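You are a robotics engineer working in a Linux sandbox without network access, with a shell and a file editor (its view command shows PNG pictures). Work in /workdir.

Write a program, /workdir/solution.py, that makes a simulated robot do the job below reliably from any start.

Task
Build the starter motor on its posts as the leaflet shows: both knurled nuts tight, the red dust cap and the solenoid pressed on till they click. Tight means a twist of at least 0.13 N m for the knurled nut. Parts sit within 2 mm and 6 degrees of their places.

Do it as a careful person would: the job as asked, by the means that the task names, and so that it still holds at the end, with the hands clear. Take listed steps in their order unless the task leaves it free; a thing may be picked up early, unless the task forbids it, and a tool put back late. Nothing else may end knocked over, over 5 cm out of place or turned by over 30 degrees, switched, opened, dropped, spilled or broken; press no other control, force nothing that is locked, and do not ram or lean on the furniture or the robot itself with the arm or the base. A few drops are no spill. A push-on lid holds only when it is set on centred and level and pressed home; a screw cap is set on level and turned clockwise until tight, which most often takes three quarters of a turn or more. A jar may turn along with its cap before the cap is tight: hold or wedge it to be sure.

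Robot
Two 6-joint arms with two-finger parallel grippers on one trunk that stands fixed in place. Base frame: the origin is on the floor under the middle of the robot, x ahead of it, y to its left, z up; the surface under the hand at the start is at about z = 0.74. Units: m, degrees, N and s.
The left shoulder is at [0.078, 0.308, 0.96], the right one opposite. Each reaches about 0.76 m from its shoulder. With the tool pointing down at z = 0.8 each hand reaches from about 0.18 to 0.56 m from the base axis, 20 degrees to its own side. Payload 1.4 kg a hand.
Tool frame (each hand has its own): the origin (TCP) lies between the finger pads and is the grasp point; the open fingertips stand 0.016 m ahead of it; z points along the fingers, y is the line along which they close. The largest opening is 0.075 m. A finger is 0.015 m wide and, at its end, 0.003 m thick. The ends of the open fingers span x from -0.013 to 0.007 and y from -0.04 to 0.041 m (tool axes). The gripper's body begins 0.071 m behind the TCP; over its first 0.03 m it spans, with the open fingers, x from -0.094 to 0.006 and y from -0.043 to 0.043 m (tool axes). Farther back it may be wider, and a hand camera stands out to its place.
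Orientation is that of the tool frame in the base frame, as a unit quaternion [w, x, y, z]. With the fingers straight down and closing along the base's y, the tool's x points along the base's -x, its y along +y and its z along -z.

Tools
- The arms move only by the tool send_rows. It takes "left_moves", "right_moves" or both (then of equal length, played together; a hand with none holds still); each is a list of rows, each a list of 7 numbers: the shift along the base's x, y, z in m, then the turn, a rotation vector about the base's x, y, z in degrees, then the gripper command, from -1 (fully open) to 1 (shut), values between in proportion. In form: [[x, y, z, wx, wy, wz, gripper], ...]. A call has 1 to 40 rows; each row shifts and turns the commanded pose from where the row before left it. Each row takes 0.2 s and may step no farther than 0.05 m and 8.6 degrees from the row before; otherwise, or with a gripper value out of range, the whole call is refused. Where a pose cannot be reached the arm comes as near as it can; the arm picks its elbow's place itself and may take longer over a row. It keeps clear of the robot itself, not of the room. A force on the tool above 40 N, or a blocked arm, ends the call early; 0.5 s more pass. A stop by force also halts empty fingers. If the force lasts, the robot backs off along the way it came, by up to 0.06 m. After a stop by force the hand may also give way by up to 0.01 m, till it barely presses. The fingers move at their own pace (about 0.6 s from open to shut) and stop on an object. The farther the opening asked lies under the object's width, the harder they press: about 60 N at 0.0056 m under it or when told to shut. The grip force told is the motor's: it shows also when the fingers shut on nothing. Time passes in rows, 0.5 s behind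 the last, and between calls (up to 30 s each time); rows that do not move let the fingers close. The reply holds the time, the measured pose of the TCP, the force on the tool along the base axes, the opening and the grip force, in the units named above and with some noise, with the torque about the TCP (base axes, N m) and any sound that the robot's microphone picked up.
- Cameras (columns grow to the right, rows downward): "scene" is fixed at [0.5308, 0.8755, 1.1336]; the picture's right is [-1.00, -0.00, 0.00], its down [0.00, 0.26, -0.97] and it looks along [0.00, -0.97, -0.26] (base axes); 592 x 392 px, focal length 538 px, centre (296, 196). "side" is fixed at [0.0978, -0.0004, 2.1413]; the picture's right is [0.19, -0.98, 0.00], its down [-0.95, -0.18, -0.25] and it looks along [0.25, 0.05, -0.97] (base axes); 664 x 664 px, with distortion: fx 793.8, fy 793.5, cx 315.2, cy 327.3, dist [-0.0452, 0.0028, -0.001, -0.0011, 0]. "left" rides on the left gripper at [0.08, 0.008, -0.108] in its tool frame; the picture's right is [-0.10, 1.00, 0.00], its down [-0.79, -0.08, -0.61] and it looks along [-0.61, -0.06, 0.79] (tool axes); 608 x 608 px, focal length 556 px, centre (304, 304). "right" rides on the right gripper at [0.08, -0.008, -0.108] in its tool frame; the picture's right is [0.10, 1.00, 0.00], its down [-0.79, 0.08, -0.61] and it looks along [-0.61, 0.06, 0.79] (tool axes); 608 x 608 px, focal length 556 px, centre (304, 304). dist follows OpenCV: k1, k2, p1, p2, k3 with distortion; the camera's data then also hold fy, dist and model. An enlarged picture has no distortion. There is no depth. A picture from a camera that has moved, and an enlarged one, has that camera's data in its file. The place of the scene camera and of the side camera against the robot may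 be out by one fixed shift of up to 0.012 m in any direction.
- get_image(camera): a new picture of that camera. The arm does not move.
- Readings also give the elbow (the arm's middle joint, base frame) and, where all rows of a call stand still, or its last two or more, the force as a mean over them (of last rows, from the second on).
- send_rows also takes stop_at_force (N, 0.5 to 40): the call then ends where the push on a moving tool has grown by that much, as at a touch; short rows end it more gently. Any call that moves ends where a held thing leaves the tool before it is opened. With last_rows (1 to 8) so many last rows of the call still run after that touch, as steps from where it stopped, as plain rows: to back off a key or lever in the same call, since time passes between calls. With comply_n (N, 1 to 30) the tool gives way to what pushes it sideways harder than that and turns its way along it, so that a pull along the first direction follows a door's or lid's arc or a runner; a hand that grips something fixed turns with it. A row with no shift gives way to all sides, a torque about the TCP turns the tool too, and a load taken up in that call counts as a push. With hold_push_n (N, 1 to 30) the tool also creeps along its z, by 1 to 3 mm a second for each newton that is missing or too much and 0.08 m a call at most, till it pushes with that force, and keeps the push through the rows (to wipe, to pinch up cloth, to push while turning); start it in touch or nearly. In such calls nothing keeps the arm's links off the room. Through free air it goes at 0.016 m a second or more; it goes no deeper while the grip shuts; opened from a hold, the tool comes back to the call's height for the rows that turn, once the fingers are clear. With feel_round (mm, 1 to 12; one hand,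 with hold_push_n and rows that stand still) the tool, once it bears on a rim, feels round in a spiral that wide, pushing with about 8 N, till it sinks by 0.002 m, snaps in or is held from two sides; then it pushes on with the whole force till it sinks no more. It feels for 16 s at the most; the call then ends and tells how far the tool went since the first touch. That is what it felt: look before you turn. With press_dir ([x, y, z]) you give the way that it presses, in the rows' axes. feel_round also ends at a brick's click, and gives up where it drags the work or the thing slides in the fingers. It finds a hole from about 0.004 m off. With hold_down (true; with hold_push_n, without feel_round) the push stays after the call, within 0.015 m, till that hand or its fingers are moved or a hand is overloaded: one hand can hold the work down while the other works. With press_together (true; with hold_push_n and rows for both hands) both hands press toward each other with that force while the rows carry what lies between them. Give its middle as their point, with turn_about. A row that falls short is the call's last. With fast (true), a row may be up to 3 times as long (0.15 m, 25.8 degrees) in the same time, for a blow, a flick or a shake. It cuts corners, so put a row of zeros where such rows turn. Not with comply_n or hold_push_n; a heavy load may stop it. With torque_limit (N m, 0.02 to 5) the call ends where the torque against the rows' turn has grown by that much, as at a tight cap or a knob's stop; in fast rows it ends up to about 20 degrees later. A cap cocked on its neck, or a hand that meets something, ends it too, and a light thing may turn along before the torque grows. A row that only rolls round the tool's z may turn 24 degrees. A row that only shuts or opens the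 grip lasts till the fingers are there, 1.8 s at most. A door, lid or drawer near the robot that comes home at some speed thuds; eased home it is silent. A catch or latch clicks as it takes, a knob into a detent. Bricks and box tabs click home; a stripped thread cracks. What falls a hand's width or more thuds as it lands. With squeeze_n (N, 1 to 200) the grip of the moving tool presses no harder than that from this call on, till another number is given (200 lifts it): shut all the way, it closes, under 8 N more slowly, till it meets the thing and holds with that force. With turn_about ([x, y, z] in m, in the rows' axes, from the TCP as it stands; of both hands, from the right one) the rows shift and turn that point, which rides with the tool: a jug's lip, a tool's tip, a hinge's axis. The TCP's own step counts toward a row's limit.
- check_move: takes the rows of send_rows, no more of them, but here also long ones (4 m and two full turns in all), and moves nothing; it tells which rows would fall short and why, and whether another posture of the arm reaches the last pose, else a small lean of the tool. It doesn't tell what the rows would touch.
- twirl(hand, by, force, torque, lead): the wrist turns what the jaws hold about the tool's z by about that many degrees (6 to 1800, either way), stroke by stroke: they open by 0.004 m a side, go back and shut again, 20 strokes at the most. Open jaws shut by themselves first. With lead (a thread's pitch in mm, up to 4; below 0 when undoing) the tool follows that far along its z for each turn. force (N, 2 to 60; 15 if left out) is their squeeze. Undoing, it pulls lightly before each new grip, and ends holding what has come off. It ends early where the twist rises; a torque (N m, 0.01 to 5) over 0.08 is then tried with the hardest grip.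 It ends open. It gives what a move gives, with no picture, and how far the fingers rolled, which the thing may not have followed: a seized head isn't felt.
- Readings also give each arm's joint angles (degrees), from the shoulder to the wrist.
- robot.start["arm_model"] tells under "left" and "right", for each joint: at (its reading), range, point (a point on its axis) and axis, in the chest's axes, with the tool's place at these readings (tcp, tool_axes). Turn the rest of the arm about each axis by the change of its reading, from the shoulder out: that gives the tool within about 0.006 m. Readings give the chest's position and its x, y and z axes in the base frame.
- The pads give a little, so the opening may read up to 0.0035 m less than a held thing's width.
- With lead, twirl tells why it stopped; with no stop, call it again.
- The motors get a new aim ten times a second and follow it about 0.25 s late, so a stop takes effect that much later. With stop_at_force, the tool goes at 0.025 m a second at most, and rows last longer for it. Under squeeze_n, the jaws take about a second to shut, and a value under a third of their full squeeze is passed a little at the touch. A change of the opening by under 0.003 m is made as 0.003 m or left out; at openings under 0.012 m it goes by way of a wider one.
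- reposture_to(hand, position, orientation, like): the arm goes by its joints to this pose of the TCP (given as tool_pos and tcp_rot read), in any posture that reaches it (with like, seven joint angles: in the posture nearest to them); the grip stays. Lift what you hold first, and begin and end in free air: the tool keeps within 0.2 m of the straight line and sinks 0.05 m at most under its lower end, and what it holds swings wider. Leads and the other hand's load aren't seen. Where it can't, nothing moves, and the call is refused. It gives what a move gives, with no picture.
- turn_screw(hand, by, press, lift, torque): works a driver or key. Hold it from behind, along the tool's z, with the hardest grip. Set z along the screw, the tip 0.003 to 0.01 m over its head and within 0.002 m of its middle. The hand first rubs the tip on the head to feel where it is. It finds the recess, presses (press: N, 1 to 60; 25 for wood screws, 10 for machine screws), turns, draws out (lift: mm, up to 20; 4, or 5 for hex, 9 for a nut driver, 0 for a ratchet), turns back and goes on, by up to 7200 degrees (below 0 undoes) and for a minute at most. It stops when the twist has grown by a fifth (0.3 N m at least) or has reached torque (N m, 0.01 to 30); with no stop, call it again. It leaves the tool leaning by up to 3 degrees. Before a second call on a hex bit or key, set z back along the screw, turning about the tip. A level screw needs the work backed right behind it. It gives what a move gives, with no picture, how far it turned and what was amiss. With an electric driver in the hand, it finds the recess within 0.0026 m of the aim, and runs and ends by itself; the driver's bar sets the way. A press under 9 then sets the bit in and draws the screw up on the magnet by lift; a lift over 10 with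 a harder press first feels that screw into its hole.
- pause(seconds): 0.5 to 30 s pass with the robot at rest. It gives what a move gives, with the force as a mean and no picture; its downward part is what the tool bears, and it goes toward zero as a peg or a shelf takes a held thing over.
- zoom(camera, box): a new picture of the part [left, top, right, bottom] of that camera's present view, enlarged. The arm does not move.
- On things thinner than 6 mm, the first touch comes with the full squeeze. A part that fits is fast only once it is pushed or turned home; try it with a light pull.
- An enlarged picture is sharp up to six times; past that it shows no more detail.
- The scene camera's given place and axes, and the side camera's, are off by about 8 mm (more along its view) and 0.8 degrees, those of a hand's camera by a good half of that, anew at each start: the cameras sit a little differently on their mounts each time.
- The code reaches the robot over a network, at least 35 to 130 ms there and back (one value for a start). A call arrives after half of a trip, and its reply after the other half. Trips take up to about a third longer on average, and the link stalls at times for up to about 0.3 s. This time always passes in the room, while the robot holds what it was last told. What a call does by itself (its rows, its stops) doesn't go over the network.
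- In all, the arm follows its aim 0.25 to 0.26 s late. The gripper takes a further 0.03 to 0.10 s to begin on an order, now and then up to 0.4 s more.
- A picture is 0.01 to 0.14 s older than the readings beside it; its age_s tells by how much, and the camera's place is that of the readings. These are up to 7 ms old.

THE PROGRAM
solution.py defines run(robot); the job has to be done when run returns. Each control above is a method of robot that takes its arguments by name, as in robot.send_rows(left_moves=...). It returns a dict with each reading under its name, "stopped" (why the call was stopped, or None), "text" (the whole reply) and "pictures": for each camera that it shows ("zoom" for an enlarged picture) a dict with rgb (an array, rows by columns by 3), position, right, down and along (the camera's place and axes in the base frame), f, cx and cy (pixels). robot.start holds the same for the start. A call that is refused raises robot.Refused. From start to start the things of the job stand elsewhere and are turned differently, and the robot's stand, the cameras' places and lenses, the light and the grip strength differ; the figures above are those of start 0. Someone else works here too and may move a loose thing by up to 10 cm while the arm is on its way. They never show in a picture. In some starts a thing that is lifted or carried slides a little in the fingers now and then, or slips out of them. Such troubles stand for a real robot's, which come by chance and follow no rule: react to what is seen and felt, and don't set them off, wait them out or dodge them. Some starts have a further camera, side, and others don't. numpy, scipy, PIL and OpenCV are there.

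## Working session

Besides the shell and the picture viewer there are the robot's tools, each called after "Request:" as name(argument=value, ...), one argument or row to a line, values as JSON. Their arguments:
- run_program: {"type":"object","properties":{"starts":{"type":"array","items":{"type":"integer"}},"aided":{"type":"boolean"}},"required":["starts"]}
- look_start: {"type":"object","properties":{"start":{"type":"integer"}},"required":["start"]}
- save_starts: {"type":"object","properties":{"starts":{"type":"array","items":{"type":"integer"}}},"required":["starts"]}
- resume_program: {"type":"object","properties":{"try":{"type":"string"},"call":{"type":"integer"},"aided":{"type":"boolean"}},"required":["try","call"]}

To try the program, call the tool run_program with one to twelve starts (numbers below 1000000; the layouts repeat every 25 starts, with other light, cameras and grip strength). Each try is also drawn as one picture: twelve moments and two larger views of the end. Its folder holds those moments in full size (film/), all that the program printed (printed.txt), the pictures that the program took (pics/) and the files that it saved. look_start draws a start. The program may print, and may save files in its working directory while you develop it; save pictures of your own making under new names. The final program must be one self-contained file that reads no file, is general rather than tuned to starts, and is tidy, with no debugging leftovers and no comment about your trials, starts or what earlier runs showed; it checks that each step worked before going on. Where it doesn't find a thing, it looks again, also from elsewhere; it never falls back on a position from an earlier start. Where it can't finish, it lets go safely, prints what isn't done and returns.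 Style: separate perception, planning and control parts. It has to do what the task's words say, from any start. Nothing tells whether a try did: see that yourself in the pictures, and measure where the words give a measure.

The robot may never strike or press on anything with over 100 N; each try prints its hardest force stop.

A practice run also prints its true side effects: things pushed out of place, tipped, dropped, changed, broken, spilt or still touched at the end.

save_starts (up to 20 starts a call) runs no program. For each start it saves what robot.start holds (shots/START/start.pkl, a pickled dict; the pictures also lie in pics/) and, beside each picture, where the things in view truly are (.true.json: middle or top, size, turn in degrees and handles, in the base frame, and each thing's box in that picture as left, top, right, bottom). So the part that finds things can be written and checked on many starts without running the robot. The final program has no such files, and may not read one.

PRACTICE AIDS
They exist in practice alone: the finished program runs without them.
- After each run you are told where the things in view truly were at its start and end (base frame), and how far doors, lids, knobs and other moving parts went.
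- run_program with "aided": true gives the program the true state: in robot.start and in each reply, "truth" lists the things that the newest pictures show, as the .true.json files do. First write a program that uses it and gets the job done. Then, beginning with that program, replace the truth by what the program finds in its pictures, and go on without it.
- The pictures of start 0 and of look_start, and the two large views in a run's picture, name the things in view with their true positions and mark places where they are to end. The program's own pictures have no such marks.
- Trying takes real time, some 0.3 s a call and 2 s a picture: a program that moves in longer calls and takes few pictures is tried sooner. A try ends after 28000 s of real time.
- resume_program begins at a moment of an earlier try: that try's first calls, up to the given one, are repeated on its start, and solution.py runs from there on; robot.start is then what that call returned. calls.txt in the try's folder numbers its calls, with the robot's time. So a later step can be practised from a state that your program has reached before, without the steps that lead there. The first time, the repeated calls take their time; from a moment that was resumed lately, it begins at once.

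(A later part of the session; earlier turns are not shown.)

```bash
cd /workdir; cat src/i_routes.py
```

```text
from h_grasps import *

REGRIP_COST = 2.5
PATH_MARGIN, ARM_MARGIN = 22 * MM, 22 * MM
STROKE_STEP, NUT_OPENING, NUT_GRIP_LOW, NUT_HEADROOM = 5, 30 * MM, 164 * MM, 35 * MM
# With the elbow straighter than this, an arm does not keep to a fine path.
LEAST_ELBOW = 44


def resting_pose(kind, spot, tilt, azimuth, up=-EX):
    """A part on a spot of the ground, its axis tilted toward a heading, with one of its own sides turned up."""
    R = turn(EZ, azimuth) @ turn(EY, tilt) @ turn(EZ, 180 - yaw_of(up))
    T = pose(R, spot - R @ kind.shape.middle)
    return shifted(T, EZ * (spot[2] - apply(T, kind.shape.skin)[:, 2].min()))


def come_to_rest(world, kind, T):
    """The pose that a part takes when it is let go on the board."""
    middle, axis = apply(T, kind.shape.middle), T[:3, 2]
    tilt = min((0, kind.lying_tilt, 180), key=lambda tilt: abs(tilt - angle_between(axis, EZ)))
    T = turned_about(T, aligning(axis, turn(EZ, yaw_of(axis)) @ turn(EY, tilt)[:, 2]), middle)
    return shifted(T, EZ * (world.board_top - apply(T, kind.shape.skin)[:, 2].min()))


def staging_spots(world, thing, shunned):
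    """Spots on the board, clear of all and of some more bodies: one near each shoulder and one between them."""
    cells = np.stack(np.meshgrid(np.arange(-0.15, 0.15, 0.015), np.arange(-0.27, 0.28, 0.015)), -1).reshape(-1, 2)
    spots = np.c_[world.board + cells @ world.bench[:2, :2].T, np.full(len(cells), world.board_top)]
    size = thing.kind.shape.radius
    spots = spots[world.on_board(spots, -size - 8 * MM)]
    room = np.full(len(spots), 0.09)
    for shape, T in world.bodies(without=thing) + list(shunned):
        centres = apply(T, shape.patches()[0][:, 0])
        room = np.minimum(room, np.linalg.norm(spots[:, None, :2] - centres[:, :2], axis=2).min(1) - size - 6 * MM)
    spots, room = spots[room > 10 * MM], room[room > 10 * MM]
    reaches = [np.linalg.norm(spots[:, :2] - SHOULDER[:2] * [1, SIDE[hand]], axis=1) for hand in HANDS]
    wants = [np.abs(reaches[0] - 0.3), np.abs(reaches[1] - 0.3), np.maximum(*reaches)]
    return [spots[k] for k in {int(np.argmin(want - 1.5 * room)) for want in wants if len(spots)}]


def staging_poses(here, lying, shunned=()):
    """Poses to set a part down in, each with the pose in which it comes to rest. A squat part may be let go aslant."""
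    kind, poses = here.setting.thing.kind, []
    for spot in staging_spots(here.setting.world, here.setting.thing, shunned):
        if kind.stands:
            poses += [[resting_pose(kind, spot, 0, a)] * 2 for a in range(0, kind.period or 1, 30)]
        if kind.lying_tilt and lying:
            poses += [[resting_pose(kind, spot, kind.lying_tilt, a, here.up)] * 2 for a in range(0, 360, 45)]
        if isinstance(here, Site) and here.T[2, 2] < -0.6 and not kind.flips:
            poses += [[resting_pose(kind, spot, 180, 0)] * 2]
        if kind in (PLANET, NUT, CAP) and lying:
            poses += [[resting_pose(kind, spot, tilt, a) for tilt in (30, 0)] for a in range(0, 360, 45)]
    return poses


# A carry in one grip, from a source to a target. It leads on from the site where the part then rests.
Leg = namedtuple("Leg", "source target end")


def best_route(legs, starts, goals):
    """The first transfer of the cheapest chain of legs from one of some sites to one of some others, and its cost."""
    costs, settled = {leg: transfer_costs(leg.source, leg.target).min() for leg in legs}, {}
    while True:
        routes, live = {start: (0.0, []) for start in starts}, [leg for leg in legs if np.isfinite(costs[leg])]
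        for leg in live * 4:
            so_far, route = routes.get(leg.source, (np.inf, None))
            if so_far + REGRIP_COST + costs[leg] < routes.get(leg.end, (np.inf,))[0]:
                routes[leg.end] = so_far + REGRIP_COST + costs[leg], route + [leg]
        cost, route = min((routes[goal] for goal in goals if goal in routes), key=lambda found: found[0], default=(np.inf, None))
        if route is None or all(leg in settled for leg in route):
            return route and settled[route[0]], cost
        leg = next(leg for leg in route if leg not in settled)
        settled[leg] = best_transfer(leg.source, leg.target)
        costs[leg] = settled[leg].cost if settled[leg] else np.inf
        for other in live:
            if other not in settled and {other.source, other.target} & {leg.source, leg.target}:
                costs[other] = transfer_costs(other.source, other.target).min()


def legs_from(source, targets):
    """Legs from a source to some pairs of a site and the site that it leads on from, with the source's own grips."""
    return [Leg(source, site if site.grips is source.grips else Site(site.setting, site.T, site.step, source.grips), end)
            for site, end in targets if site is not source]


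def next_transfer(here, step, direct=True):
    """The next move of a part toward its seat, straight there or to a spot where it can be gripped better, and the
    cost of the whole route."""
    setting, held = here.setting, isinstance(here, InHand)
    world, thing = setting.world, setting.thing
    there = Site(setting, world.leaning(step, world.seat(step)), step)
    legs = legs_from(here, [(there, there)] * direct)
    transfer, cost = best_route(legs, [here], [there])
    if cost < (5 if held else 3) * REGRIP_COST:
        return transfer, cost
    stages = []
    for T, rest in staging_poses(here, held or here.T[2, 2] < 0.6 or not thing.kind.stands):
        site = Site(setting, T)
        stages.append((site, next((end for _, end in stages if np.allclose(end.T, rest)), site)))
    legs += legs_from(here, stages)
    for end in dict.fromkeys(end for _, end in stages):
        legs += legs_from(end, [(there, there)] + stages * bool(end.T[2, 2] < 0.9))
    transfer, cost = best_route(legs, [here], [there])
    grips = not held and (transfer is None or transfer.take.cost > 2.5) and spare_grips(here)
    if grips:
        anyhow = Site(setting, thing.T, grips=grips, tight=here.tight)
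        transfer, cost = best_route(legs + legs_from(anyhow, [(there, there)] + stages), [here, anyhow], [there])
    return transfer, cost


def way_down(here, shunned=()):
    """The cheapest way to set a part down anywhere on the board: upright, else lying, else aslant or from a little height."""
    world, thing = here.setting.world, here.setting.thing
    options = [[T for T, rest in staging_poses(here, lying, shunned) if T is rest] for lying in (False, True)]
    if thing.kind.grams < 100:
        places = list(itertools.product(staging_spots(world, thing, shunned), range(0, 360, 45)))
        options += [[resting_pose(thing.kind, spot, tilt, a, here.up) for spot, a in places] for tilt in (20, 35)]
    if isinstance(here, InHand):
        options += [[shifted(T, EZ * drop * MM) for T in options[1]] for drop in (7, 15)]
    for poses in options:
        sites = [Site(here.setting, T, grips=here.grips) for T in poses]
        transfer = best_route([Leg(here, site, site) for site in sites], [here], sites)[0]
        if transfer:
            return transfer
    return None


def rough_move(site):
    """The move that takes a part to the open board in any grip, even one that closes askew."""
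    most = np.interp(site.thing.kind.grams, (20, 300), (45, 15))
    grips = spare_grips(site, np.linspace(-most, most, 13))
    return way_down(Site(site.setting, site.T, grips=grips, tight=site.tight)) if grips else None


def clearing_move(world, thing, planner):
    """The move that takes a neighbour out of the way of a part for whose site a planner finds no move as things lie."""
    def distance(rival):
        return np.linalg.norm((rival.middle - thing.middle)[:2]) + 0.1 * (not rival.kind.stands)

    rest = copy.copy(world)
    for rival in sorted((rival for rival in world.loose if rival is not thing and distance(rival) < 0.3), key=distance):
        rest.loose = [some for some in rest.loose if some is not rival]
        transfer = planner(Site(Setting(rest, thing), thing.T))
        if transfer:
            tools = transfer.source.tools(transfer.take.index), transfer.target.tools(transfer.give.index)
            shunned = [body for tool in tools for body in gripper_bodies(tool, FULL_OPENING) + [(CAMERA_BODY, tool)]]
            move = way_down(Site(Setting(world, rival), rival.T), shunned + [(thing.kind.shape, transfer.target.T), rival.body])
            if move:
                return move
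            rest.loose.append(rival)
    return None


def awkward_move(world, thing, step):
    """The first move for a part that has no plain way to its seat. The surer means are tried first."""
    def plain_move(site):
        return next_transfer(site, step)[0]

    roomy, tight = (Site(Setting(world, thing), thing.T, tight=tight) for tight in (False, True))
    return (clearing_move(world, thing, plain_move) or rough_move(roomy) or plain_move(tight) or rough_move(tight)
            or clearing_move(world, thing, rough_move))


def joint_steps(hand, a, b, reach, degrees):
    """Joint angles from a (left out) to b, in steps that move the tool by no more than reach and degrees."""
    count = 1
    while True:
        joints = np.linspace(a, b, count + 1)
        tools = [arm_chain(hand, q)[0] for q in joints]
        worst = max(max(d / reach, angle / degrees) for d, angle in map(gap, tools, tools[1:]))
        if worst <= 1:
            return joints[1:], tools[1:]
        count = max(count + 1, int(count * worst))


class Traveller:
    """An arm as the path planner sees it: its opening, what it holds, and the balls that cover the other arm."""

    def __init__(self, world, hand, width, load, other):
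        self.world, self.hand, self.width, self.load, self.other = world, hand, width, load, other
        self.obstacles = world.obstacles()

    def room(self, tools):
        room = np.minimum(self.obstacles.clearance(tools, self.width, self.width, self.load, PATH_MARGIN),
                          ground_clearance(self.world, tools, self.width))
        room = np.min([room, trunk_gap(self.hand, tools) + 10 * MM, self.obstacles.wrist_clearance(self.hand, tools)], 0)
        if self.load:
            points = transformed(tools @ self.load[1], self.load[0].skin[::15])
            room = np.minimum(room, (points[..., 2] - self.world.ground(points, 10 * MM)).min(1))
        return room

    def arm_gap(self, q):
        balls = arm_balls(self.hand, q)
        if self.load:
            middle = apply(arm_chain(self.hand, q)[0] @ self.load[1], self.load[0].middle)
            balls = np.vstack([balls[0], middle]), np.r_[balls[1], self.load[0].radius]
        return ball_gap(balls, self.other)

    def margin_of(self, corners):
        """The share of the wanted distance that a path keeps; less is wanted toward ends that are tight themselves."""
        steps = [joint_steps(self.hand, a, b, 0.018, 6) for a, b in zip(corners, corners[1:])]
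        joints = np.vstack([corners[:1]] + [joints for joints, _ in steps])
        tools = np.array([arm_chain(self.hand, corners[0])[0]] + [tool for _, tools in steps for tool in tools])
        way = np.r_[0, np.cumsum(np.linalg.norm(np.diff(tools[:, :3, 3], axis=0), axis=1))]

        def kept(values, margin):
            eased = np.minimum(values[0] + 0.15 * way, values[-1] + 0.15 * (way[-1] - way)) - 3 * MM
            return np.where(values < eased, values / margin, 1).min()

        share = kept(self.room(tools), PATH_MARGIN)
        return min(share, kept(np.array([self.arm_gap(q) for q in joints]), ARM_MARGIN)) if share > 0.3 else share

    def lifted(self, q, by):
        """The joints with the hand higher up: straight up where the arm reaches, else swung up from the shoulder."""
        above, margin = solve_joints(self.hand, raised(arm_chain(self.hand, q)[0], EZ * by))
        return above[0] if margin[0] > 4 else np.maximum(q - np.eye(6)[1] * by / (7 * MM), JOINT_LOW + 4)

    def path(self, start, goal):
        """Corners of a clear path in the joints, without the start, and the pace for it; None if none is found."""
        heights = (0, 0.04, 0.08, 0.13, 0.19, 0.26)
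        options = []
        for up, down, swing in itertools.product(heights, heights, (0, 15, 35)):
            corners = [start] + [self.lifted(start, up)] * (up > 0) + [self.lifted(goal, down)] * (down > 0) + [goal]
            if swing:
                k = 1 + (up > 0)
                middle = (corners[k - 1] + corners[k]) / 2 + np.array([0, -1, 0.4, 0, 0, 0]) * swing
                corners.insert(k, np.clip(middle, JOINT_LOW + 4, JOINT_HIGH - 4))
            options.append(np.array(corners))
        options.sort(key=lambda corners: np.abs(np.diff(corners, axis=0) * [1, 1.3, 1, 0.7, 0.7, 0.7]).max(1).sum())
        best, most = None, 0.35
        for corners in options:
            share = self.margin_of(corners)
            if share > 0.99:
                return corners[1:], 1.0
            if share > most + 0.05:
                best, most = (corners[1:], 0.5), share
        return best


def stroke_options(obstacles, axis, hand, tilt):
    """Tool poses all round a nut's axis, counterclockwise and twice over, and their costs for a hand."""
    R = leaning_tool(0, tilt)
    tool = pose(R, -R @ [-1.5, 0, 12] * MM)
    tool = raised(tool, EZ * (NUT_GRIP_LOW - apply(tool, gripper_points(np.array([18 * MM]))[0])[:, 2].min()))
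    tools = raised(spins(np.arange(0, 720, STROKE_STEP)) @ tool, axis)
    costs, joints = reach_cost(hand, tools), solve_joints(hand, tools)[0]
    usable = (costs < 2.5) & (joints[:, 2] > LEAST_ELBOW) & (obstacles.wrist_clearance(hand, tools) > 5 * MM)
    usable[usable] = obstacles.clearance(tools[usable], 18 * MM, NUT_OPENING, enough=3 * MM) > 1.5 * MM
    usable[1:] &= np.abs(np.diff(joints, axis=0)).max(1) < 4 * STROKE_STEP
    return tools, np.where(usable, costs, np.inf)


def best_stroke(world, axis, nut):
    """The hand and the clockwise tool poses of the best stroke round a nut's axis, and the pose to come in at."""
    options, obstacles = [], world.obstacles(without=nut)
    for hand, tilt in itertools.product(HANDS, range(0, 51, 10)):
        tools, costs = stroke_options(obstacles, axis, hand, tilt)
        headroom, failures = np.minimum(solve_joints(hand, raised(tools, EZ * NUT_HEADROOM))[1], 15), world.failures_near(hand, tools)
        for first in np.flatnonzero(np.isfinite(costs[:len(costs) // 2])):
            count = np.r_[np.isfinite(costs[first:first + 220 // STROKE_STEP + 1]), False].argmin()
            rows = np.arange(first, first + count)[::-1]
            if count * STROKE_STEP > 40 and headroom[rows].max() > 5:
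                merit = count * STROKE_STEP - 1.2 * tilt - 30 * costs[rows].mean() - 35 * failures[rows].max()
                options.append((merit, hand, tools[rows], headroom[rows].argmax()))
    return max(options, key=lambda option: option[0])[1:] if options else None


# A push on the side of a planet: the hand's pose with one fingertip a little behind the planet, the direction of
# the push, and the hand's straight way from there into free air.
Nudge = namedtuple("Nudge", "cost hand tool opening ahead way")
NUDGE_SLACK = 1.7 * MM


def nudge_options(world, planet, sense, count=4000):
    """Pushes on a planet that turn the carrier in a sense, from among many that are drawn at random. They lack their way."""
    rng, top = np.random.default_rng(0), apply(world.bench @ planet.T, EZ * PLANET.height)
    outward = unit((top - world.bench[:3, 3]) * [1, 1, 0])
    ahead, openings, sides = sense * cross(EZ, outward), rng.choice([45, 60, 72], count) * MM, rng.choice([-1, 1], count)
    skew, tilt, out, dip = rng.uniform((-40, 25, -7 * MM, 3.2 * MM), (40, 60, 2 * MM, 5 * MM), (count, 4)).T
    tools = np.array([pose(leaning_tool(*angles)) for angles in zip(yaw_of(outward) + skew, tilt * rng.choice([-1, 1], count))])
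    tips = top + np.outer(out, outward) - 12 * MM * ahead + np.outer(5.4 * MM * np.sin(np.radians(tilt)) - dip, EZ)
    tools[:, :3, 3] = tips - tools[:, :3, 2] * 16 * MM - tools[:, :3, 1] * (sides * (openings / 2 + 1.35 * MM))[:, None]
    own, rest = Obstacles([(PLANET.shape, world.bench @ planet.T)]), world.obstacles(without=planet)

    def room(obstacles, shift):
        return obstacles.clearance(raised(tools, shift * MM), openings, openings, enough=4 * MM)

    for _ in range(2):
        tools = raised(tools, np.outer(room(own, 0) - NUDGE_SLACK, ahead))
    fitting = (np.abs(room(own, 0) - NUDGE_SLACK) < 0.3 * MM) & (room(rest, 0) > MM)
    tools, openings = tools[fitting], openings[fitting]
    if fitting.any():
        spare = np.minimum(room(rest, 0), room(rest, 4 * ahead))
        gain = NUDGE_SLACK - np.max([room(own, ahead + miss) for miss in (EZ, 0.7 * outward, -0.7 * outward)], 0)
        for hand in HANDS:
            costs = reach_cost(hand, tools) + 2 * world.failures_near(hand, tools) + 2 * MM / np.maximum(spare, 1e-4) - 1.5 * gain / MM
            usable = (spare > 0.8 * MM) & (gain > 0.35 * MM) & (costs < 8) & (solve_joints(hand, tools)[0][:, 2] > LEAST_ELBOW)
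            for k in np.flatnonzero(usable & (rest.wrist_clearance(hand, tools) > 5 * MM)):
                yield Nudge(costs[k], hand, tools[k], openings[k], ahead, None)


def best_nudge(world, sense):
    options = [nudge for thing in world.built if thing.kind is PLANET for nudge in nudge_options(world, thing, sense)]
    obstacles = [world.obstacles()]
    for nudge in sorted(options, key=lambda nudge: nudge.cost)[:60]:
        way = way_out(nudge.hand, nudge.tool, nudge.opening, obstacles)[1]
        if way is not None:
            return nudge._replace(way=way)
    return None


def looking_tools(mount, distances):
    """Tool poses that put the origin in the free part of the hand camera's picture, and the lines of sight."""
    sight = mount[:3, :3] @ unit([0, -0.22, 1])
    tools, lines = [], []
    for elevation, azimuth in itertools.product((20, 30, 40, 50, 60, 70, 80), range(-180, 180, 15)):
        line = heading(azimuth) * math.cos(math.radians(elevation)) - EZ * math.sin(math.radians(elevation))
        R = frame_from(line, -heading(azimuth)) @ frame_from(sight, EX).T
        for roll, distance in itertools.product(range(-100, 101, 20), distances):
            rolled = turn(line, roll) @ R
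            tools.append(pose(rolled, -line * distance - rolled @ mount[:3, 3]))
            lines.append(line * distance)
    return np.array(tools), np.array(lines)


def best_viewpoint(traveller, choices, points, occluders, preference, start):
    """Joints from which a hand's camera sees some points well. preference gives a cost to each line of sight."""
    tools, lines = choices
    target = points.mean(0)
    tools = raised(tools, target)
    joints = solve_joints(traveller.hand, tools)[0]
    costs = reach_cost(traveller.hand, tools) + preference(lines) + np.abs(joints - start).max(1) / 250
    best, best_cost = None, np.inf
    order = np.argsort(costs)[:np.isfinite(costs).sum()]
    for batch in np.array_split(order, len(order) // 40 + 1):
        if not len(batch) or costs[batch[0]] > best_cost:
            break
        for k in batch[traveller.room(tools[batch]) >= PATH_MARGIN]:
            if costs[k] < best_cost and traveller.arm_gap(joints[k]) > ARM_MARGIN + 10 * MM:
                cost = costs[k] + 3 * hidden(target - lines[k], points, occluders).mean()
                if cost < best_cost:
                    best, best_cost = joints[k], cost
    return best
```

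```bash
cd /workdir; cat src/k_sight.py
```

```text
from j_arms import *


def other(hand):
    return HANDS[1 - HANDS.index(hand)]


def is_seated(kind, T, seat):
    x, y, z, *_ = motion_between(seat, T, seat[:3, 3]) / MM
    if kind in (FRAME, BRUSH_PLATE) and abs(wrap(yaw_of(T[:3, 0]) - yaw_of(seat[:3, 0]), kind.period)) > 5.5:
        return False
    return math.hypot(x, y) < (6 if kind is PLANET else 2.3) and z < 1.7 and angle_between(T[:3, 2], EZ) < 4.5


def fit_part(kind, start, views, prior, occluders, slack, pivot=None, expected=None, most=600):
    """Fits a part that is seen from near by. However they are turned, a planet is fitted tooth for tooth, and the
    field frame by its label."""
    pivot, expected = kind.shape.middle if pivot is None else pivot, start if expected is None else expected

    def refit(shape, T, motion):
        return fit_pose(shape, T @ motion, views, prior, occluders, 1.0, apply(inv(motion), pivot), expected @ motion, most)

    fit = fit_pose(kind.shape, start, views, prior, occluders, slack, pivot, expected, most)
    if kind is PLANET:
        motions = spins(np.arange(3) * TOOTH_PITCH / 3)
        return max((refit(TOOTHED_PLANET, T, motion) for T in (fit.T, start) for motion in motions), key=lambda fit: fit.score)
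    if kind is FRAME and fit.score > 0.4:
        by, flip, _ = label_turn(fit, views, occluders)
        if by or flip:
            turned = refit(kind.shape, fit.T, pose(turn(EZ, by)) @ (end_for_end(kind) if flip else np.eye(4)))
            return turned if (turned.scores > fit.scores - 0.07).all() else fit
    return fit


class Sight:
    """Takes pictures with the hands' cameras and measures in them."""

    def __init__(self, robot, rig, calibration, world):
        self.robot, self.rig, self.calibration, self.world = robot, rig, calibration, world
        self.lenses, self.balances = {hand: view_of(robot.start["pictures"][hand]) for hand in HANDS}, {}

    def would_show(self, hand, tool, width, thing):
        """The share of a loose part that a hand's camera would see from a pose."""
        lens = self.lenses[hand]
        view = View(lens.rgb, lens.f, lens.centre, tool @ self.calibration.mount(hand))
        points = apply(thing.T, thing.kind.shape.skin[::len(thing.kind.shape.skin) // 60 + 1])
        occluders = self.world.bodies(without=thing) + gripper_bodies(tool, width)
        return (view.shows(view.project(points), 25) & ~hidden(view.eye, points, occluders)).mean()

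    def picture(self, hand, around=None, radius=0.0):
        """A view from a hand's camera, enlarged to a radius round a point where that gains much."""
        camera = self.calibration.camera(self.rig.arms[hand].posture)
        lens, picture = self.lenses[hand], None
        if around is not None:
            whole = View(lens.rgb, lens.f, lens.centre, camera)
            half = max(radius / whole.pixel_size(around), lens.size.min() / 8)
            if half < 0.36 * lens.size.min():
                middle = np.clip(whole.project(around), half, lens.size - half)
                picture = self.robot.zoom(camera=hand, box=np.r_[middle - half, middle + half].tolist())["pictures"]["zoom"]
        if picture is None:
            picture = self.robot.get_image(camera=hand)["pictures"][hand]
        view = view_of(picture, self.calibration.camera(self.rig.arms[hand].posture))
        view.posture, view.balance = self.rig.arms[hand].posture, self.balances.get(hand)
        view.doubt_point = view.eye + view.camera[:3, 2] * 0.15 if around is None else around
        view.doubt = self.calibration.doubt(view.posture, view.doubt_point)
        view.hands = self.hands(hand)
        return view

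    def hands(self, hand):
        """The hands as far as they can hide things from the camera of one of them."""
        return [body for side in (hand, other(hand)) for body in self.rig.bodies(side)[:3]] + [(CAMERA_BODY, self.rig.tool(other(hand)))]

    def loads(self):
        return [body for hand in HANDS for body in self.rig.bodies(hand)[3:]]

    def learn_fingers(self, hand, view):
        camera = self.calibration.mount(hand)
        fit = fit_fingers(View(view.rgb, view.f, view.centre, camera), self.rig.arms[hand].width,
                          1 + 2.5 * self.calibration.mount_spread(hand))
        return fit.score > 0.7 and self.calibration.learn_mount(hand, camera, fit)

    def search_housing(self, view):
        """Finds the housing in a view though it may be far from where it is expected."""
        bench, starts = self.calibration.bench(), []
        middle = apply(bench, HOUSING.middle)
        reach = min(6 + 3 * math.sqrt(self.calibration.doubt(view.posture, middle).diagonal()[:3].max()) / MM, 80)
        for roll, scale in itertools.product((-5, -2.5, 0, 2.5, 5), (0.9, 0.95, 1, 1.05, 1.1)) if reach > 15 else [(0, 1)]:
            T = shifted(turned_about(bench, turn(middle - view.eye, roll), middle), (middle - view.eye) * (scale - 1))
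            merit, shift = slide_search(HOUSING, T, view, reach, grain=1.5, most=200)
            starts.append((merit, swung(T, view, shift, apply(T, HOUSING.middle))))
        starts.sort(key=lambda start: -start[0])
        fit = max((fit_pose(HOUSING, T, [view], stiffness(30, 6), slack=5) for _, T in starts[:3]), key=lambda fit: fit.score)
        return fit_pose(HOUSING, fit.T, [view], stiffness(30, 6), slack=1, most=1200)

    def learn_housing(self, view):
        """Calibrates with a view of the bare housing. Tells whether it showed the housing well."""
        self.place(view, sure=True)
        if len(seen_edges(HOUSING, self.calibration.bench(), view)[0]) < 250:
            return False
        fit = self.search_housing(view)
        note("housing", hand=view.posture.hand, fit=fit, moved=motion_between(self.calibration.bench(), fit.T, fit.point))
        return fit.score > 0.55 and fit.count > 250 and self.calibration.learn_bench(view, fit)

    def learn_board(self, view):
        """Calibrates with the edges of the board that a view shows: first those of its colour, then all."""
        self.place(view, sure=True)
        bench = self.calibration.bench()
        occluders = [(HOUSING, bench)]
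        points = seen_edges(BOARD_TOP, bench, view, occluders)[0]
        if len(points) < 25:
            return False
        blue = cv2.resize(paint_map(view, "board") // 2 + 60, tuple(view.size.tolist()))
        coloured = View(np.dstack([blue] * 3), view.f, view.centre, view.camera)
        coloured.hands = view.hands
        fit = fit_pose(BOARD_TOP, bench, [coloured], stiffness(10, 1.5), occluders, 9, points.mean(0), finest=2)
        fit = fit_pose(BOARD_TOP, fit.T, [view], stiffness(30, 6), occluders, 1.5, points.mean(0))
        note("board", hand=view.posture.hand, fit=fit, moved=motion_between(bench, fit.T, fit.point))
        return fit.score > 0.6 and self.calibration.learn_bench(view, fit)

    def place(self, view, sure=False):
        """Gives a view, taken with the hand open, the pose that the calibration now makes of its posture."""
        view.camera = self.calibration.camera(view.posture)
        view.doubt_point = view.eye + view.camera[:3, 2] * 0.3
        view.doubt = np.zeros((6, 6)) if sure else self.calibration.doubt(view.posture, view.doubt_point)
        view.hands = gripper_bodies(self.calibration.tool(view.posture), FULL_OPENING) + view.hands[3:]

    def anchor(self, view, without=None):
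        """Corrects a view's pose, and with it its hand's, by where it shows the motor. Tells whether it could."""
        world, shape, arm = self.world, self.world.motor_shape(without), self.rig.arms[view.posture.hand]
        doubt, view.doubt = view.doubt, np.zeros((6, 6))
        pivot = apply(inv(world.bench), view.doubt_point)
        occluders = self.loads() + [thing.body for thing in world.loose] + world.fixtures
        unsure = [thing for thing in world.built if thing.kind in LOOSELY_SEATED] + [without] * bool(without)
        occluders += [(thing.kind.shape, world.bench @ thing.T) for thing in unsure]
        expected = inv(arm.fix) @ world.bench
        _, shift = slide_search(shape, expected, view, 5, occluders, grain=0.5, most=400)
        start = swung(expected, view, shift, view.doubt_point)
        fit = fit_pose(shape, start, [view], np.linalg.inv(4 * doubt), occluders, 1.5, pivot, world.bench, most=1200)
        view.anchored = fit.score > 0.52 and fit.count > 80
        view.doubt = fit.covariance(view.doubt_point) if view.anchored else doubt
        if view.anchored:
            arm.fix = world.bench @ inv(fit.T)
        view.camera, view.hands = arm.fix @ view.camera, self.hands(view.posture.hand)
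        view.anchor_score = fit.score
        return view.anchored

    def follow_motor(self, view):
        """Looks for the motor farther afield, in case the board has slid. Tells whether it was found."""
        world, shape, starts = self.world, self.world.motor_shape(), []
        for yaw in range(-12, 13, 3):
            T = world.bench @ pose(turn(EZ, yaw))
            merit, shift = slide_search(shape, T, view, 45, self.loads(), grain=1.0, most=300)
            starts.append((merit, slid(T, view, shift, view.doubt_point, level=True)))
        starts.sort(key=lambda start: -start[0])
        fit = max((fit_pose(shape, T, [view], stiffness((10, 10, 0.1), (0.05, 0.05, 4)), self.loads(), 4) for _, T in starts[:3]),
                  key=lambda fit: fit.score)
        note("motor", [view], [(shape, fit.seen_at)], fit=fit, moved=motion_between(world.bench, fit.T, world.bench[:3, 3]))
        found = fit.score > max(0.5, view.anchor_score + 0.15) and fit.count > 150
        if found:
            world.slide_board(pose(turn(EZ, yaw_of(fit.T[:3, 0])), [*fit.T[:2, 3], world.bench[2, 3]]))
        return found

    def motor_views(self, hands, point, without=None):
        """Views of a point of the motor, placed by the motor itself, less a part whose place is in doubt."""
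        views = [self.picture(hand, point, 0.07) for hand in hands]
        if not any([self.anchor(view, without) for view in views]) and any(self.follow_motor(view) for view in views[::-1]):
            for view in views:
                self.anchor(view, without)
        return views

    def seat_views(self, hands, step):
        """Views of the motor with a step's part on it, as is hoped."""
        part = Thing(step.kind, seat_pose(step))
        return self.motor_views(hands, apply(self.world.seat(step), EZ * step.kind.height), without=part)

    def measure_load(self, hand, views, steady):
        """Measures how a part lies in the hand. Unless it has been steady since the last look, it may have slid far."""
        load, tool = self.rig.arms[hand].load, self.rig.tool(hand)
        kind, expected, pads = load.kind, tool @ load.T, apply(tool, EZ * 10 * MM)
        occluders = self.world.motor()
        prior = stiffness((2, 0.7, 2), (1.5, 4, 2.5), tool[:3, :3])

        def fit(start):
            return fit_part(kind, start, views, prior, occluders, 2.0, apply(inv(start), pads), most=900)

        def merit(found):
            return found.score - 0.004 * angle_between(found.T[:3, 2], expected[:3, 2]) - 4 * gap(found.T, expected)[0]

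        best = fit(expected)
        if not steady and kind in (CARRIER, BRUSH_PLATE):
            turned = max(map(fit, best.T @ spins(wrap(np.arange(12, kind.period, 12), kind.period))), key=lambda found: found.score)
            best, expected = (turned, turned.T) if turned.score > best.score + 0.03 else (best, expected)
        if not steady or best.score < load.score - 0.1:
            shifts = np.array([(x, 0, z) for x in range(-12, 13, 2) for z in range(-10, 19, 2)]) @ tool[:3, :3].T * MM
            poses = poses_near(expected, pads, shifts, [turn(tool[:3, 1], a) for a in range(-24, 25, 4)])
            for start in likeliest_poses(kind.shape, poses, views, occluders, 1.2):
                if gap(start, best.T)[0] > 2 * MM or angle_between(start[:3, 2], best.T[:3, 2]) > 3:
                    best = max(best, fit(start), key=lambda found: merit(found) + 0.03 * (found is best))
        return best

    def measure_seated(self, kind, seat, views):
        """Measures a part that should be on its seat but may have stuck above it, have tipped or have turned."""
        occluders = self.loads() + self.world.motor()
        middle = apply(seat, kind.shape.middle)

        def fit(start):
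            return fit_part(kind, start, views, stiffness((1, 1, 2), (2.5, 2.5, 8)), occluders, 1.5)

        def merit(found):
            return found.score * min(found.count / 60, 1) - 8 * gap(found.T, seat)[0] - 0.003 * angle_between(found.T[:3, 2], EZ)

        starts = [shifted(seat, EZ * up * MM) for up in (0, 3, 6, 10)]
        starts += [seat @ pose(turn(EZ, a)) for a in range(-45, 61, 15) if a and kind in (CARRIER, BRUSH_PLATE)]
        best = max(map(fit, starts), key=merit)
        if best.score < 0.62 or gap(best.T, seat)[0] > 1.5 * MM:
            shifts = np.array(list(itertools.product(range(-6, 7, 2), range(-6, 7, 2), range(0, 15, 2)))) * MM
            turns = [np.eye(3)] + [turn(heading(a), tilt) for tilt in (7, 14) for a in range(0, 360, 45)]
            poses = poses_near(shifted(seat, EZ * 4 * MM), middle + EZ * 4 * MM, shifts - EZ * 4 * MM, turns)
            best = max(best, *map(fit, likeliest_poses(kind.shape, poses, views, occluders, 1.2)), key=merit)
        return best

    def measure_nut(self, nut, views):
        """Measures how high a nut is on its stud. It may have gone down since it was last seen."""
        T, occluders = self.world.bench @ nut.T, self.world.motor(without=nut)
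        return max((fit_pose(NUT.shape, shifted(T, -EZ * down * MM), views, stiffness((0.3, 0.3, 2), 1), occluders, 1.0)
                    for down in (0, 1.5, 3, 4.5, 6)), key=lambda fit: fit.score)

    def measure_built(self, thing, views, turns):
        """Measures anew a part of the motor that has play, and may have made one of some turns."""
        occluders = self.loads() + self.world.motor(without=thing)
        prior = stiffness(0.3, (0.3, 0.3, 4) if thing.kind is CARRIER else (1.5, 1.5, 4))
        fit = max((fit_pose(thing.kind.shape, start, views, prior, occluders, 1.2, EZ * 10 * MM, most=900)
                   for start in self.world.bench @ thing.T @ spins(turns)), key=lambda fit: fit.score)
        if fit.score > 0.45 and fit.count > 40:
            self.world.move_built(thing, inv(self.world.bench) @ fit.T)

    def measure_planets(self, views):
        """Measures by how much the carrier, with all its planets on, is turned from its place."""
        world, turns = self.world, self.world.carrier_turn + np.arange(-12, 13, 6)
        occluders = self.loads() + [body for body in world.motor() if body[0] is not PLANET.shape]
        fit = max((fit_pose(PLANET_SET, start, views, stiffness(0.3, (0.3, 0.3, 6)), occluders, 1.2, EZ * 70 * MM, most=900)
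                   for start in world.bench @ spins(turns)), key=lambda fit: fit.score)
        note("planets", views, [(PLANET_SET, fit.seen_at)], fit=fit, moved=motion_between(world.bench, fit.T, apply(world.bench, EZ * 70 * MM)))
        if fit.score < 0.4 or fit.count < 60 or not any(view.anchored for view in views):
            raise Stuck("the planet gears can't be made out")
        world.turn_carrier(yaw_of((inv(world.bench) @ fit.T)[:3, 0]))

    def measure_thing(self, thing, view, reach):
        """Measures a loose part that may be off by reach (mm), as it lies on the ground."""
        shape = thing.kind.shape
        occluders = self.loads() + self.world.bodies(without=thing)
        _, shift = slide_search(shape, thing.T, view, reach, occluders, grain=0.5, most=300)
        start = swung(thing.T, view, shift, thing.middle)
        prior = stiffness((4, 4, 0.7), (3, 3, 6))
        return fit_part(thing.kind, start, [view], prior, occluders, 2.5, expected=thing.T, most=900)
```

```bash
cd /workdir; cat src/m_mover.py src/mm_scout.py
```

```text
from l_survey import *


class Mover:
    """Takes the arms through free air."""

    def __init__(self, rig, calibration, world):
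        self.rig, self.calibration, self.world = rig, calibration, world

    def traveller(self, hand, opening=None, sweep=()):
        """sweep lists poses that the other hand is going to take."""
        arm, rival = self.rig.arms[hand], other(hand)
        balls = [arm_balls(rival, q) for q in [self.rig.joints(rival), *(solve_joints(rival, sweep)[0] if len(sweep) else ())]]
        return Traveller(self.world, hand, arm.width if opening is None else opening, arm.load and arm.load.body,
                         tuple(map(np.concatenate, zip(*balls))))

    def set_opening(self, hand, opening):
        """Opens or shuts an empty hand, after lifting it to where there is room for that."""
        rig = self.rig
        if abs(rig.arms[hand].width - opening) > 2 * MM:
            traveller, here = self.traveller(hand), rig.joints(hand)
            widths = sorted((rig.arms[hand].width, opening))
            for joints in [here] + [traveller.lifted(here, up) for up in (0.03, 0.06, 0.1, 0.15)]:
                if traveller.obstacles.clearance(arm_chain(hand, joints)[0][None], *widths)[0] > 7 * MM:
                    break
            if joints is not here:
                self.go(hand, joints)
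            rig.set_opening(hand, opening)

    def rise(self, hand):
        """Lifts a hand well above the table, and parks it."""
        traveller, here = self.traveller(hand), self.rig.joints(hand)
        up = self.world.board_top + 0.16 - self.rig.tool(hand)[2, 3]
        if up > 0.02:
            above = traveller.lifted(here, up)
            if traveller.room(arm_chain(hand, above)[0][None])[0] > 12 * MM:
                self.go(hand, above)
        self.park(hand)

    def park(self, hand):
        """Takes a hand out to its side, as far as the table reaches."""
        tool = pose(leaning_tool(10 * SIDE[hand], 10), (0.3, 0.42 * SIDE[hand], 1.04))
        tool = shifted(tool, EY * SIDE[hand] * min(wall_gap(self.world, tool[None])[0] - 0.035, 0))
        if gap(self.rig.tool(hand), tool)[0] > 0.03:
            self.go(hand, solve_joints(hand, tool)[0][0], make_room=False)

    def park_both(self):
        """Takes both hands up and out to their sides, whichever of them can go first."""
        with contextlib.suppress(NoWay):
            self.rise(HANDS[0])
        for hand in HANDS[::-1]:
            self.rise(hand)

    def go(self, hand, joints, opening=None, make_room=True):
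        """Takes an arm to some joint angles, parking the other if that is in the way."""
        if opening is not None:
            self.set_opening(hand, opening)
        traveller = self.traveller(hand)
        crowded = make_room and traveller.arm_gap(joints) < ARM_MARGIN + 30 * MM
        path = None if crowded else traveller.path(self.rig.joints(hand), joints)
        if path is None and make_room:
            self.park(other(hand))
            path = self.traveller(hand).path(self.rig.joints(hand), joints)
        if path is None:
            raise NoWay("there is no clear way")
        self.rig.travel({hand: path[0]}, path[1] * (0.6 if self.rig.arms[hand].load else 1))

    def go_to(self, hand, tool, opening=None):
        joints, margin = solve_joints(hand, tool)
        if margin[0] < -3:
            raise Stuck("a pose is out of reach")
        self.go(hand, np.clip(joints[0], JOINT_LOW + 3, JOINT_HIGH - 3), opening)

    def make_room(self, hand, sweep):
        """Parks the other arm if it is near any of some poses that a hand is going to take."""
        traveller = self.traveller(hand)
        if min(map(traveller.arm_gap, solve_joints(hand, sweep)[0])) < ARM_MARGIN + 10 * MM:
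            self.park(other(hand))

    def look_from(self, hand, points, distances, preference, occluders=(), sweep=()):
        """Takes a hand's camera to where it sees some points. Tells whether there is such a place."""
        choices = looking_tools(self.calibration.mount(hand), distances)
        joints = best_viewpoint(self.traveller(hand, FULL_OPENING, sweep), choices, points, occluders, preference,
                                self.rig.joints(hand))
        if joints is None:
            return False
        self.go(hand, joints, FULL_OPENING, make_room=False)
        return True

    def watch(self, hand, points, tool, sweep):
        """Brings the other hand's camera to where it sees some points from the side while a hand works at them."""
        own = unit(points.mean(0) - apply(tool, self.calibration.mount(hand)[:3, 3]))

        def preference(lines):
            length = np.linalg.norm(lines, axis=1)
            return 1.5 * (lines @ own / length) ** 2 + 1.5 * np.abs(lines[:, 2] / length + 0.55) + 4 * length

        occluders = gripper_bodies(tool, self.rig.arms[hand].width) + [(CAMERA_BODY, tool)] + self.world.motor()
        try:
            if self.look_from(other(hand), points, (0.22, 0.26, 0.31, 0.37, 0.43, 0.5), preference, occluders, sweep):
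                return [hand, other(hand)]
        except Stuck:
            self.back_out(other(hand))
        self.make_room(hand, sweep)
        return [hand]

    def back_out(self, hand):
        """Takes a hand back into free air after something has gone wrong."""
        rig, arm = self.rig, self.rig.arms[hand]
        arm.push, points, arm.exit = 0.0, arm.exit, []
        if not points and self.traveller(hand).room(rig.tool(hand)[None])[0] < 6 * MM:
            points = [rig.tool(hand)[:3, 3] + EZ * 0.04]
        for point in points:
            try:
                rig.go_straight(hand, pose(rig.tool(hand)[:3, :3], point), 0.008, rest=1)
            except Lost:
                raise
            except Stuck:
                continue
from m_mover import *

CEILING = Shape([box(-300, 450, -500, 500, 100, 130, "black")])


class Scout:
    """Looks over the table from above: to calibrate the arms, and to find parts."""

    def __init__(self, job):
        self.rig, self.sight, self.mover, self.world = job.rig, job.sight, job.mover, job.world
        self.calibration, self.views, self.hand, self.table = job.calibration, [], HANDS[1], None
        self.chance = np.random.default_rng(0)

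    def look_at(self, point, radius=0.0, steep=0.85):
        """Adds a view of a point, enlarged to a radius if one is given, from a side from which none has seen it yet."""
        earlier = [unit(point - view.eye) for view in self.views if view.shows(view.project(point), 60)]

        def preference(lines):
            length = np.linalg.norm(lines, axis=1)
            lines = lines / length[:, None]
            repeats = sum(np.exp(-np.square(lines - line).sum(1) / 0.2) for line in earlier)
            return 3 * np.abs(lines[:, 2] + steep) + 8 * np.abs(length - 0.38) + repeats * (1.5 if radius else 0.4)

        hands = sorted(HANDS, key=lambda hand: -SIDE[hand] * point[1] - 0.05 * (hand == self.hand))
        return any(self.go_and_look(hand, point, (0.34, 0.38, 0.42, 0.47), preference, radius) for hand in hands)

    def go_and_look(self, hand, point, distances, preference, radius=0.0):
        """Takes a picture of a point, keeping the hands above whatever may stand on the table unseen."""
        self.world.unseen = [(CEILING, self.world.bench)]
        try:
            self.mover.park(other(hand))
            if not self.mover.look_from(hand, point[None], distances, preference, self.world.motor()):
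                return False
        except Lost:
            raise
        except Stuck:
            return False
        finally:
            self.world.unseen = []
        self.hand = hand
        self.views.append(self.sight.picture(hand, point if radius else None, radius))
        return True

    def tour(self, area, count):
        """Adds views of an area, each of the stretch that has been seen the least. Yields them as they are taken."""
        xs, ys = np.meshgrid(*(np.arange(a, b, 0.02) for a, b in area.T), indexing="ij")
        cells = np.dstack([xs, ys, 0 * xs + self.world.board_top])
        tried = np.zeros(xs.shape)
        for _ in range(count):
            seen = sum(coverage(view, cells, self.world.motor()) for view in self.views) + tried
            wants = cv2.GaussianBlur(0.35 ** seen, (0, 0), 3.5, borderType=cv2.BORDER_CONSTANT)
            wants *= (1 + 0.5 * (ys * SIDE[self.hand] > 0)) * self.chance.uniform(0.9, 1.1, xs.shape)
            point = cells.reshape(-1, 3)[wants.argmax()]
            tried += 0.5 * (np.linalg.norm(cells - point, axis=2) < 0.1)
            if self.look_at(point):
                yield self.views[-1]

    def calibrate(self, scene):
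        """Learns where the hands truly are against the bench, from views of the housing and the board."""
        sight, calibration = self.sight, self.calibration
        calibration.guess_bench(housing_from_afar(scene).T)
        self.world.bench = calibration.bench()
        for hand in HANDS:
            sight.learn_fingers(hand, sight.lenses[hand])
        for hand in HANDS:
            views, found = [], 0
            for azimuth, elevation in ((-10, 55), (-60, 70), (-35, 40), (10, 70), (-70, 50), (-30, 60)):
                wanted = 0.3 * (heading(azimuth * SIDE[hand]) * math.cos(math.radians(elevation)) - EZ * math.sin(math.radians(elevation)))
                if found < 3 and self.go_and_look(hand, apply(self.world.bench, [0, -0.015, 0.07]), (0.3, 0.34),
                                                  lambda lines: np.linalg.norm(lines - wanted, axis=1) * 15):
                    views.append(self.views[-1])
                    sight.learn_fingers(hand, views[-1])
                    found += sight.learn_housing(views[-1])
                    self.world.bench = calibration.bench()
            if found < 2:
                raise Stuck("the housing can't be made out")
            sight.balances[hand] = balance_of(views)
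            for view in views:
                view.balance = sight.balances[hand]
                sight.learn_board(view)

    def survey(self, kinds):
        """Looks over the whole table, calibrating on as it goes, and finds the leaflet and some kinds of parts."""
        world, sight = self.world, self.sight
        for view in self.tour(world.board + np.array([(-0.25, -0.44), (0.3, 0.44)]), 13):
            sight.learn_housing(view)
            sight.learn_board(view)
            world.bench = self.calibration.bench()
        for view in self.views:
            sight.place(view)
        world.leaflet, self.table = find_leaflet(self.views, world), find_table(self.views, world)
        self.find(kinds, self.table)

    def find(self, kinds, area):
        """Finds some kinds of parts in an area, with more views where they are missing or in doubt. Tells whether it did."""
        world, known = self.world, list(self.world.loose)
        for sure in (0.62, 0.48, 0):
            kinds = find_things(world, kinds, self.views, area)
            doubtful = [thing for thing in world.loose if thing not in known and sure and not is_certain(thing, sure, self.views, world)]
            note("found", missing=[kind.name for kind in kinds], doubtful=[(thing.kind.name, round(thing.score, 2)) for thing in doubtful])
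            if kinds and sure:
                list(self.tour(area, 3))
            for thing in doubtful:
                for _ in range(2):
                    self.look_at(thing.middle, thing.kind.shape.radius + 30 * MM, 0.7)
                world.loose.remove(thing)
                kinds.append(thing.kind)
            known = list(world.loose)
        self.views = []
        return not kinds

    def search(self, kind, near):
        """Looks for a lost part: first near a point if one is given, then all over the table."""
        self.mover.park_both()
        areas = [] if near is None else [(np.clip(near[:2] + [[-0.14], [0.14]], *self.table), 3)]
        for area, count in areas + [(self.table, 10)]:
            list(self.tour(area - [[0.04, 0], [0, 0]], count))
            if self.find([kind], area):
                return
        self.world.doubted = []
        raise Stuck(f"the {kind.name} can't be found")
```

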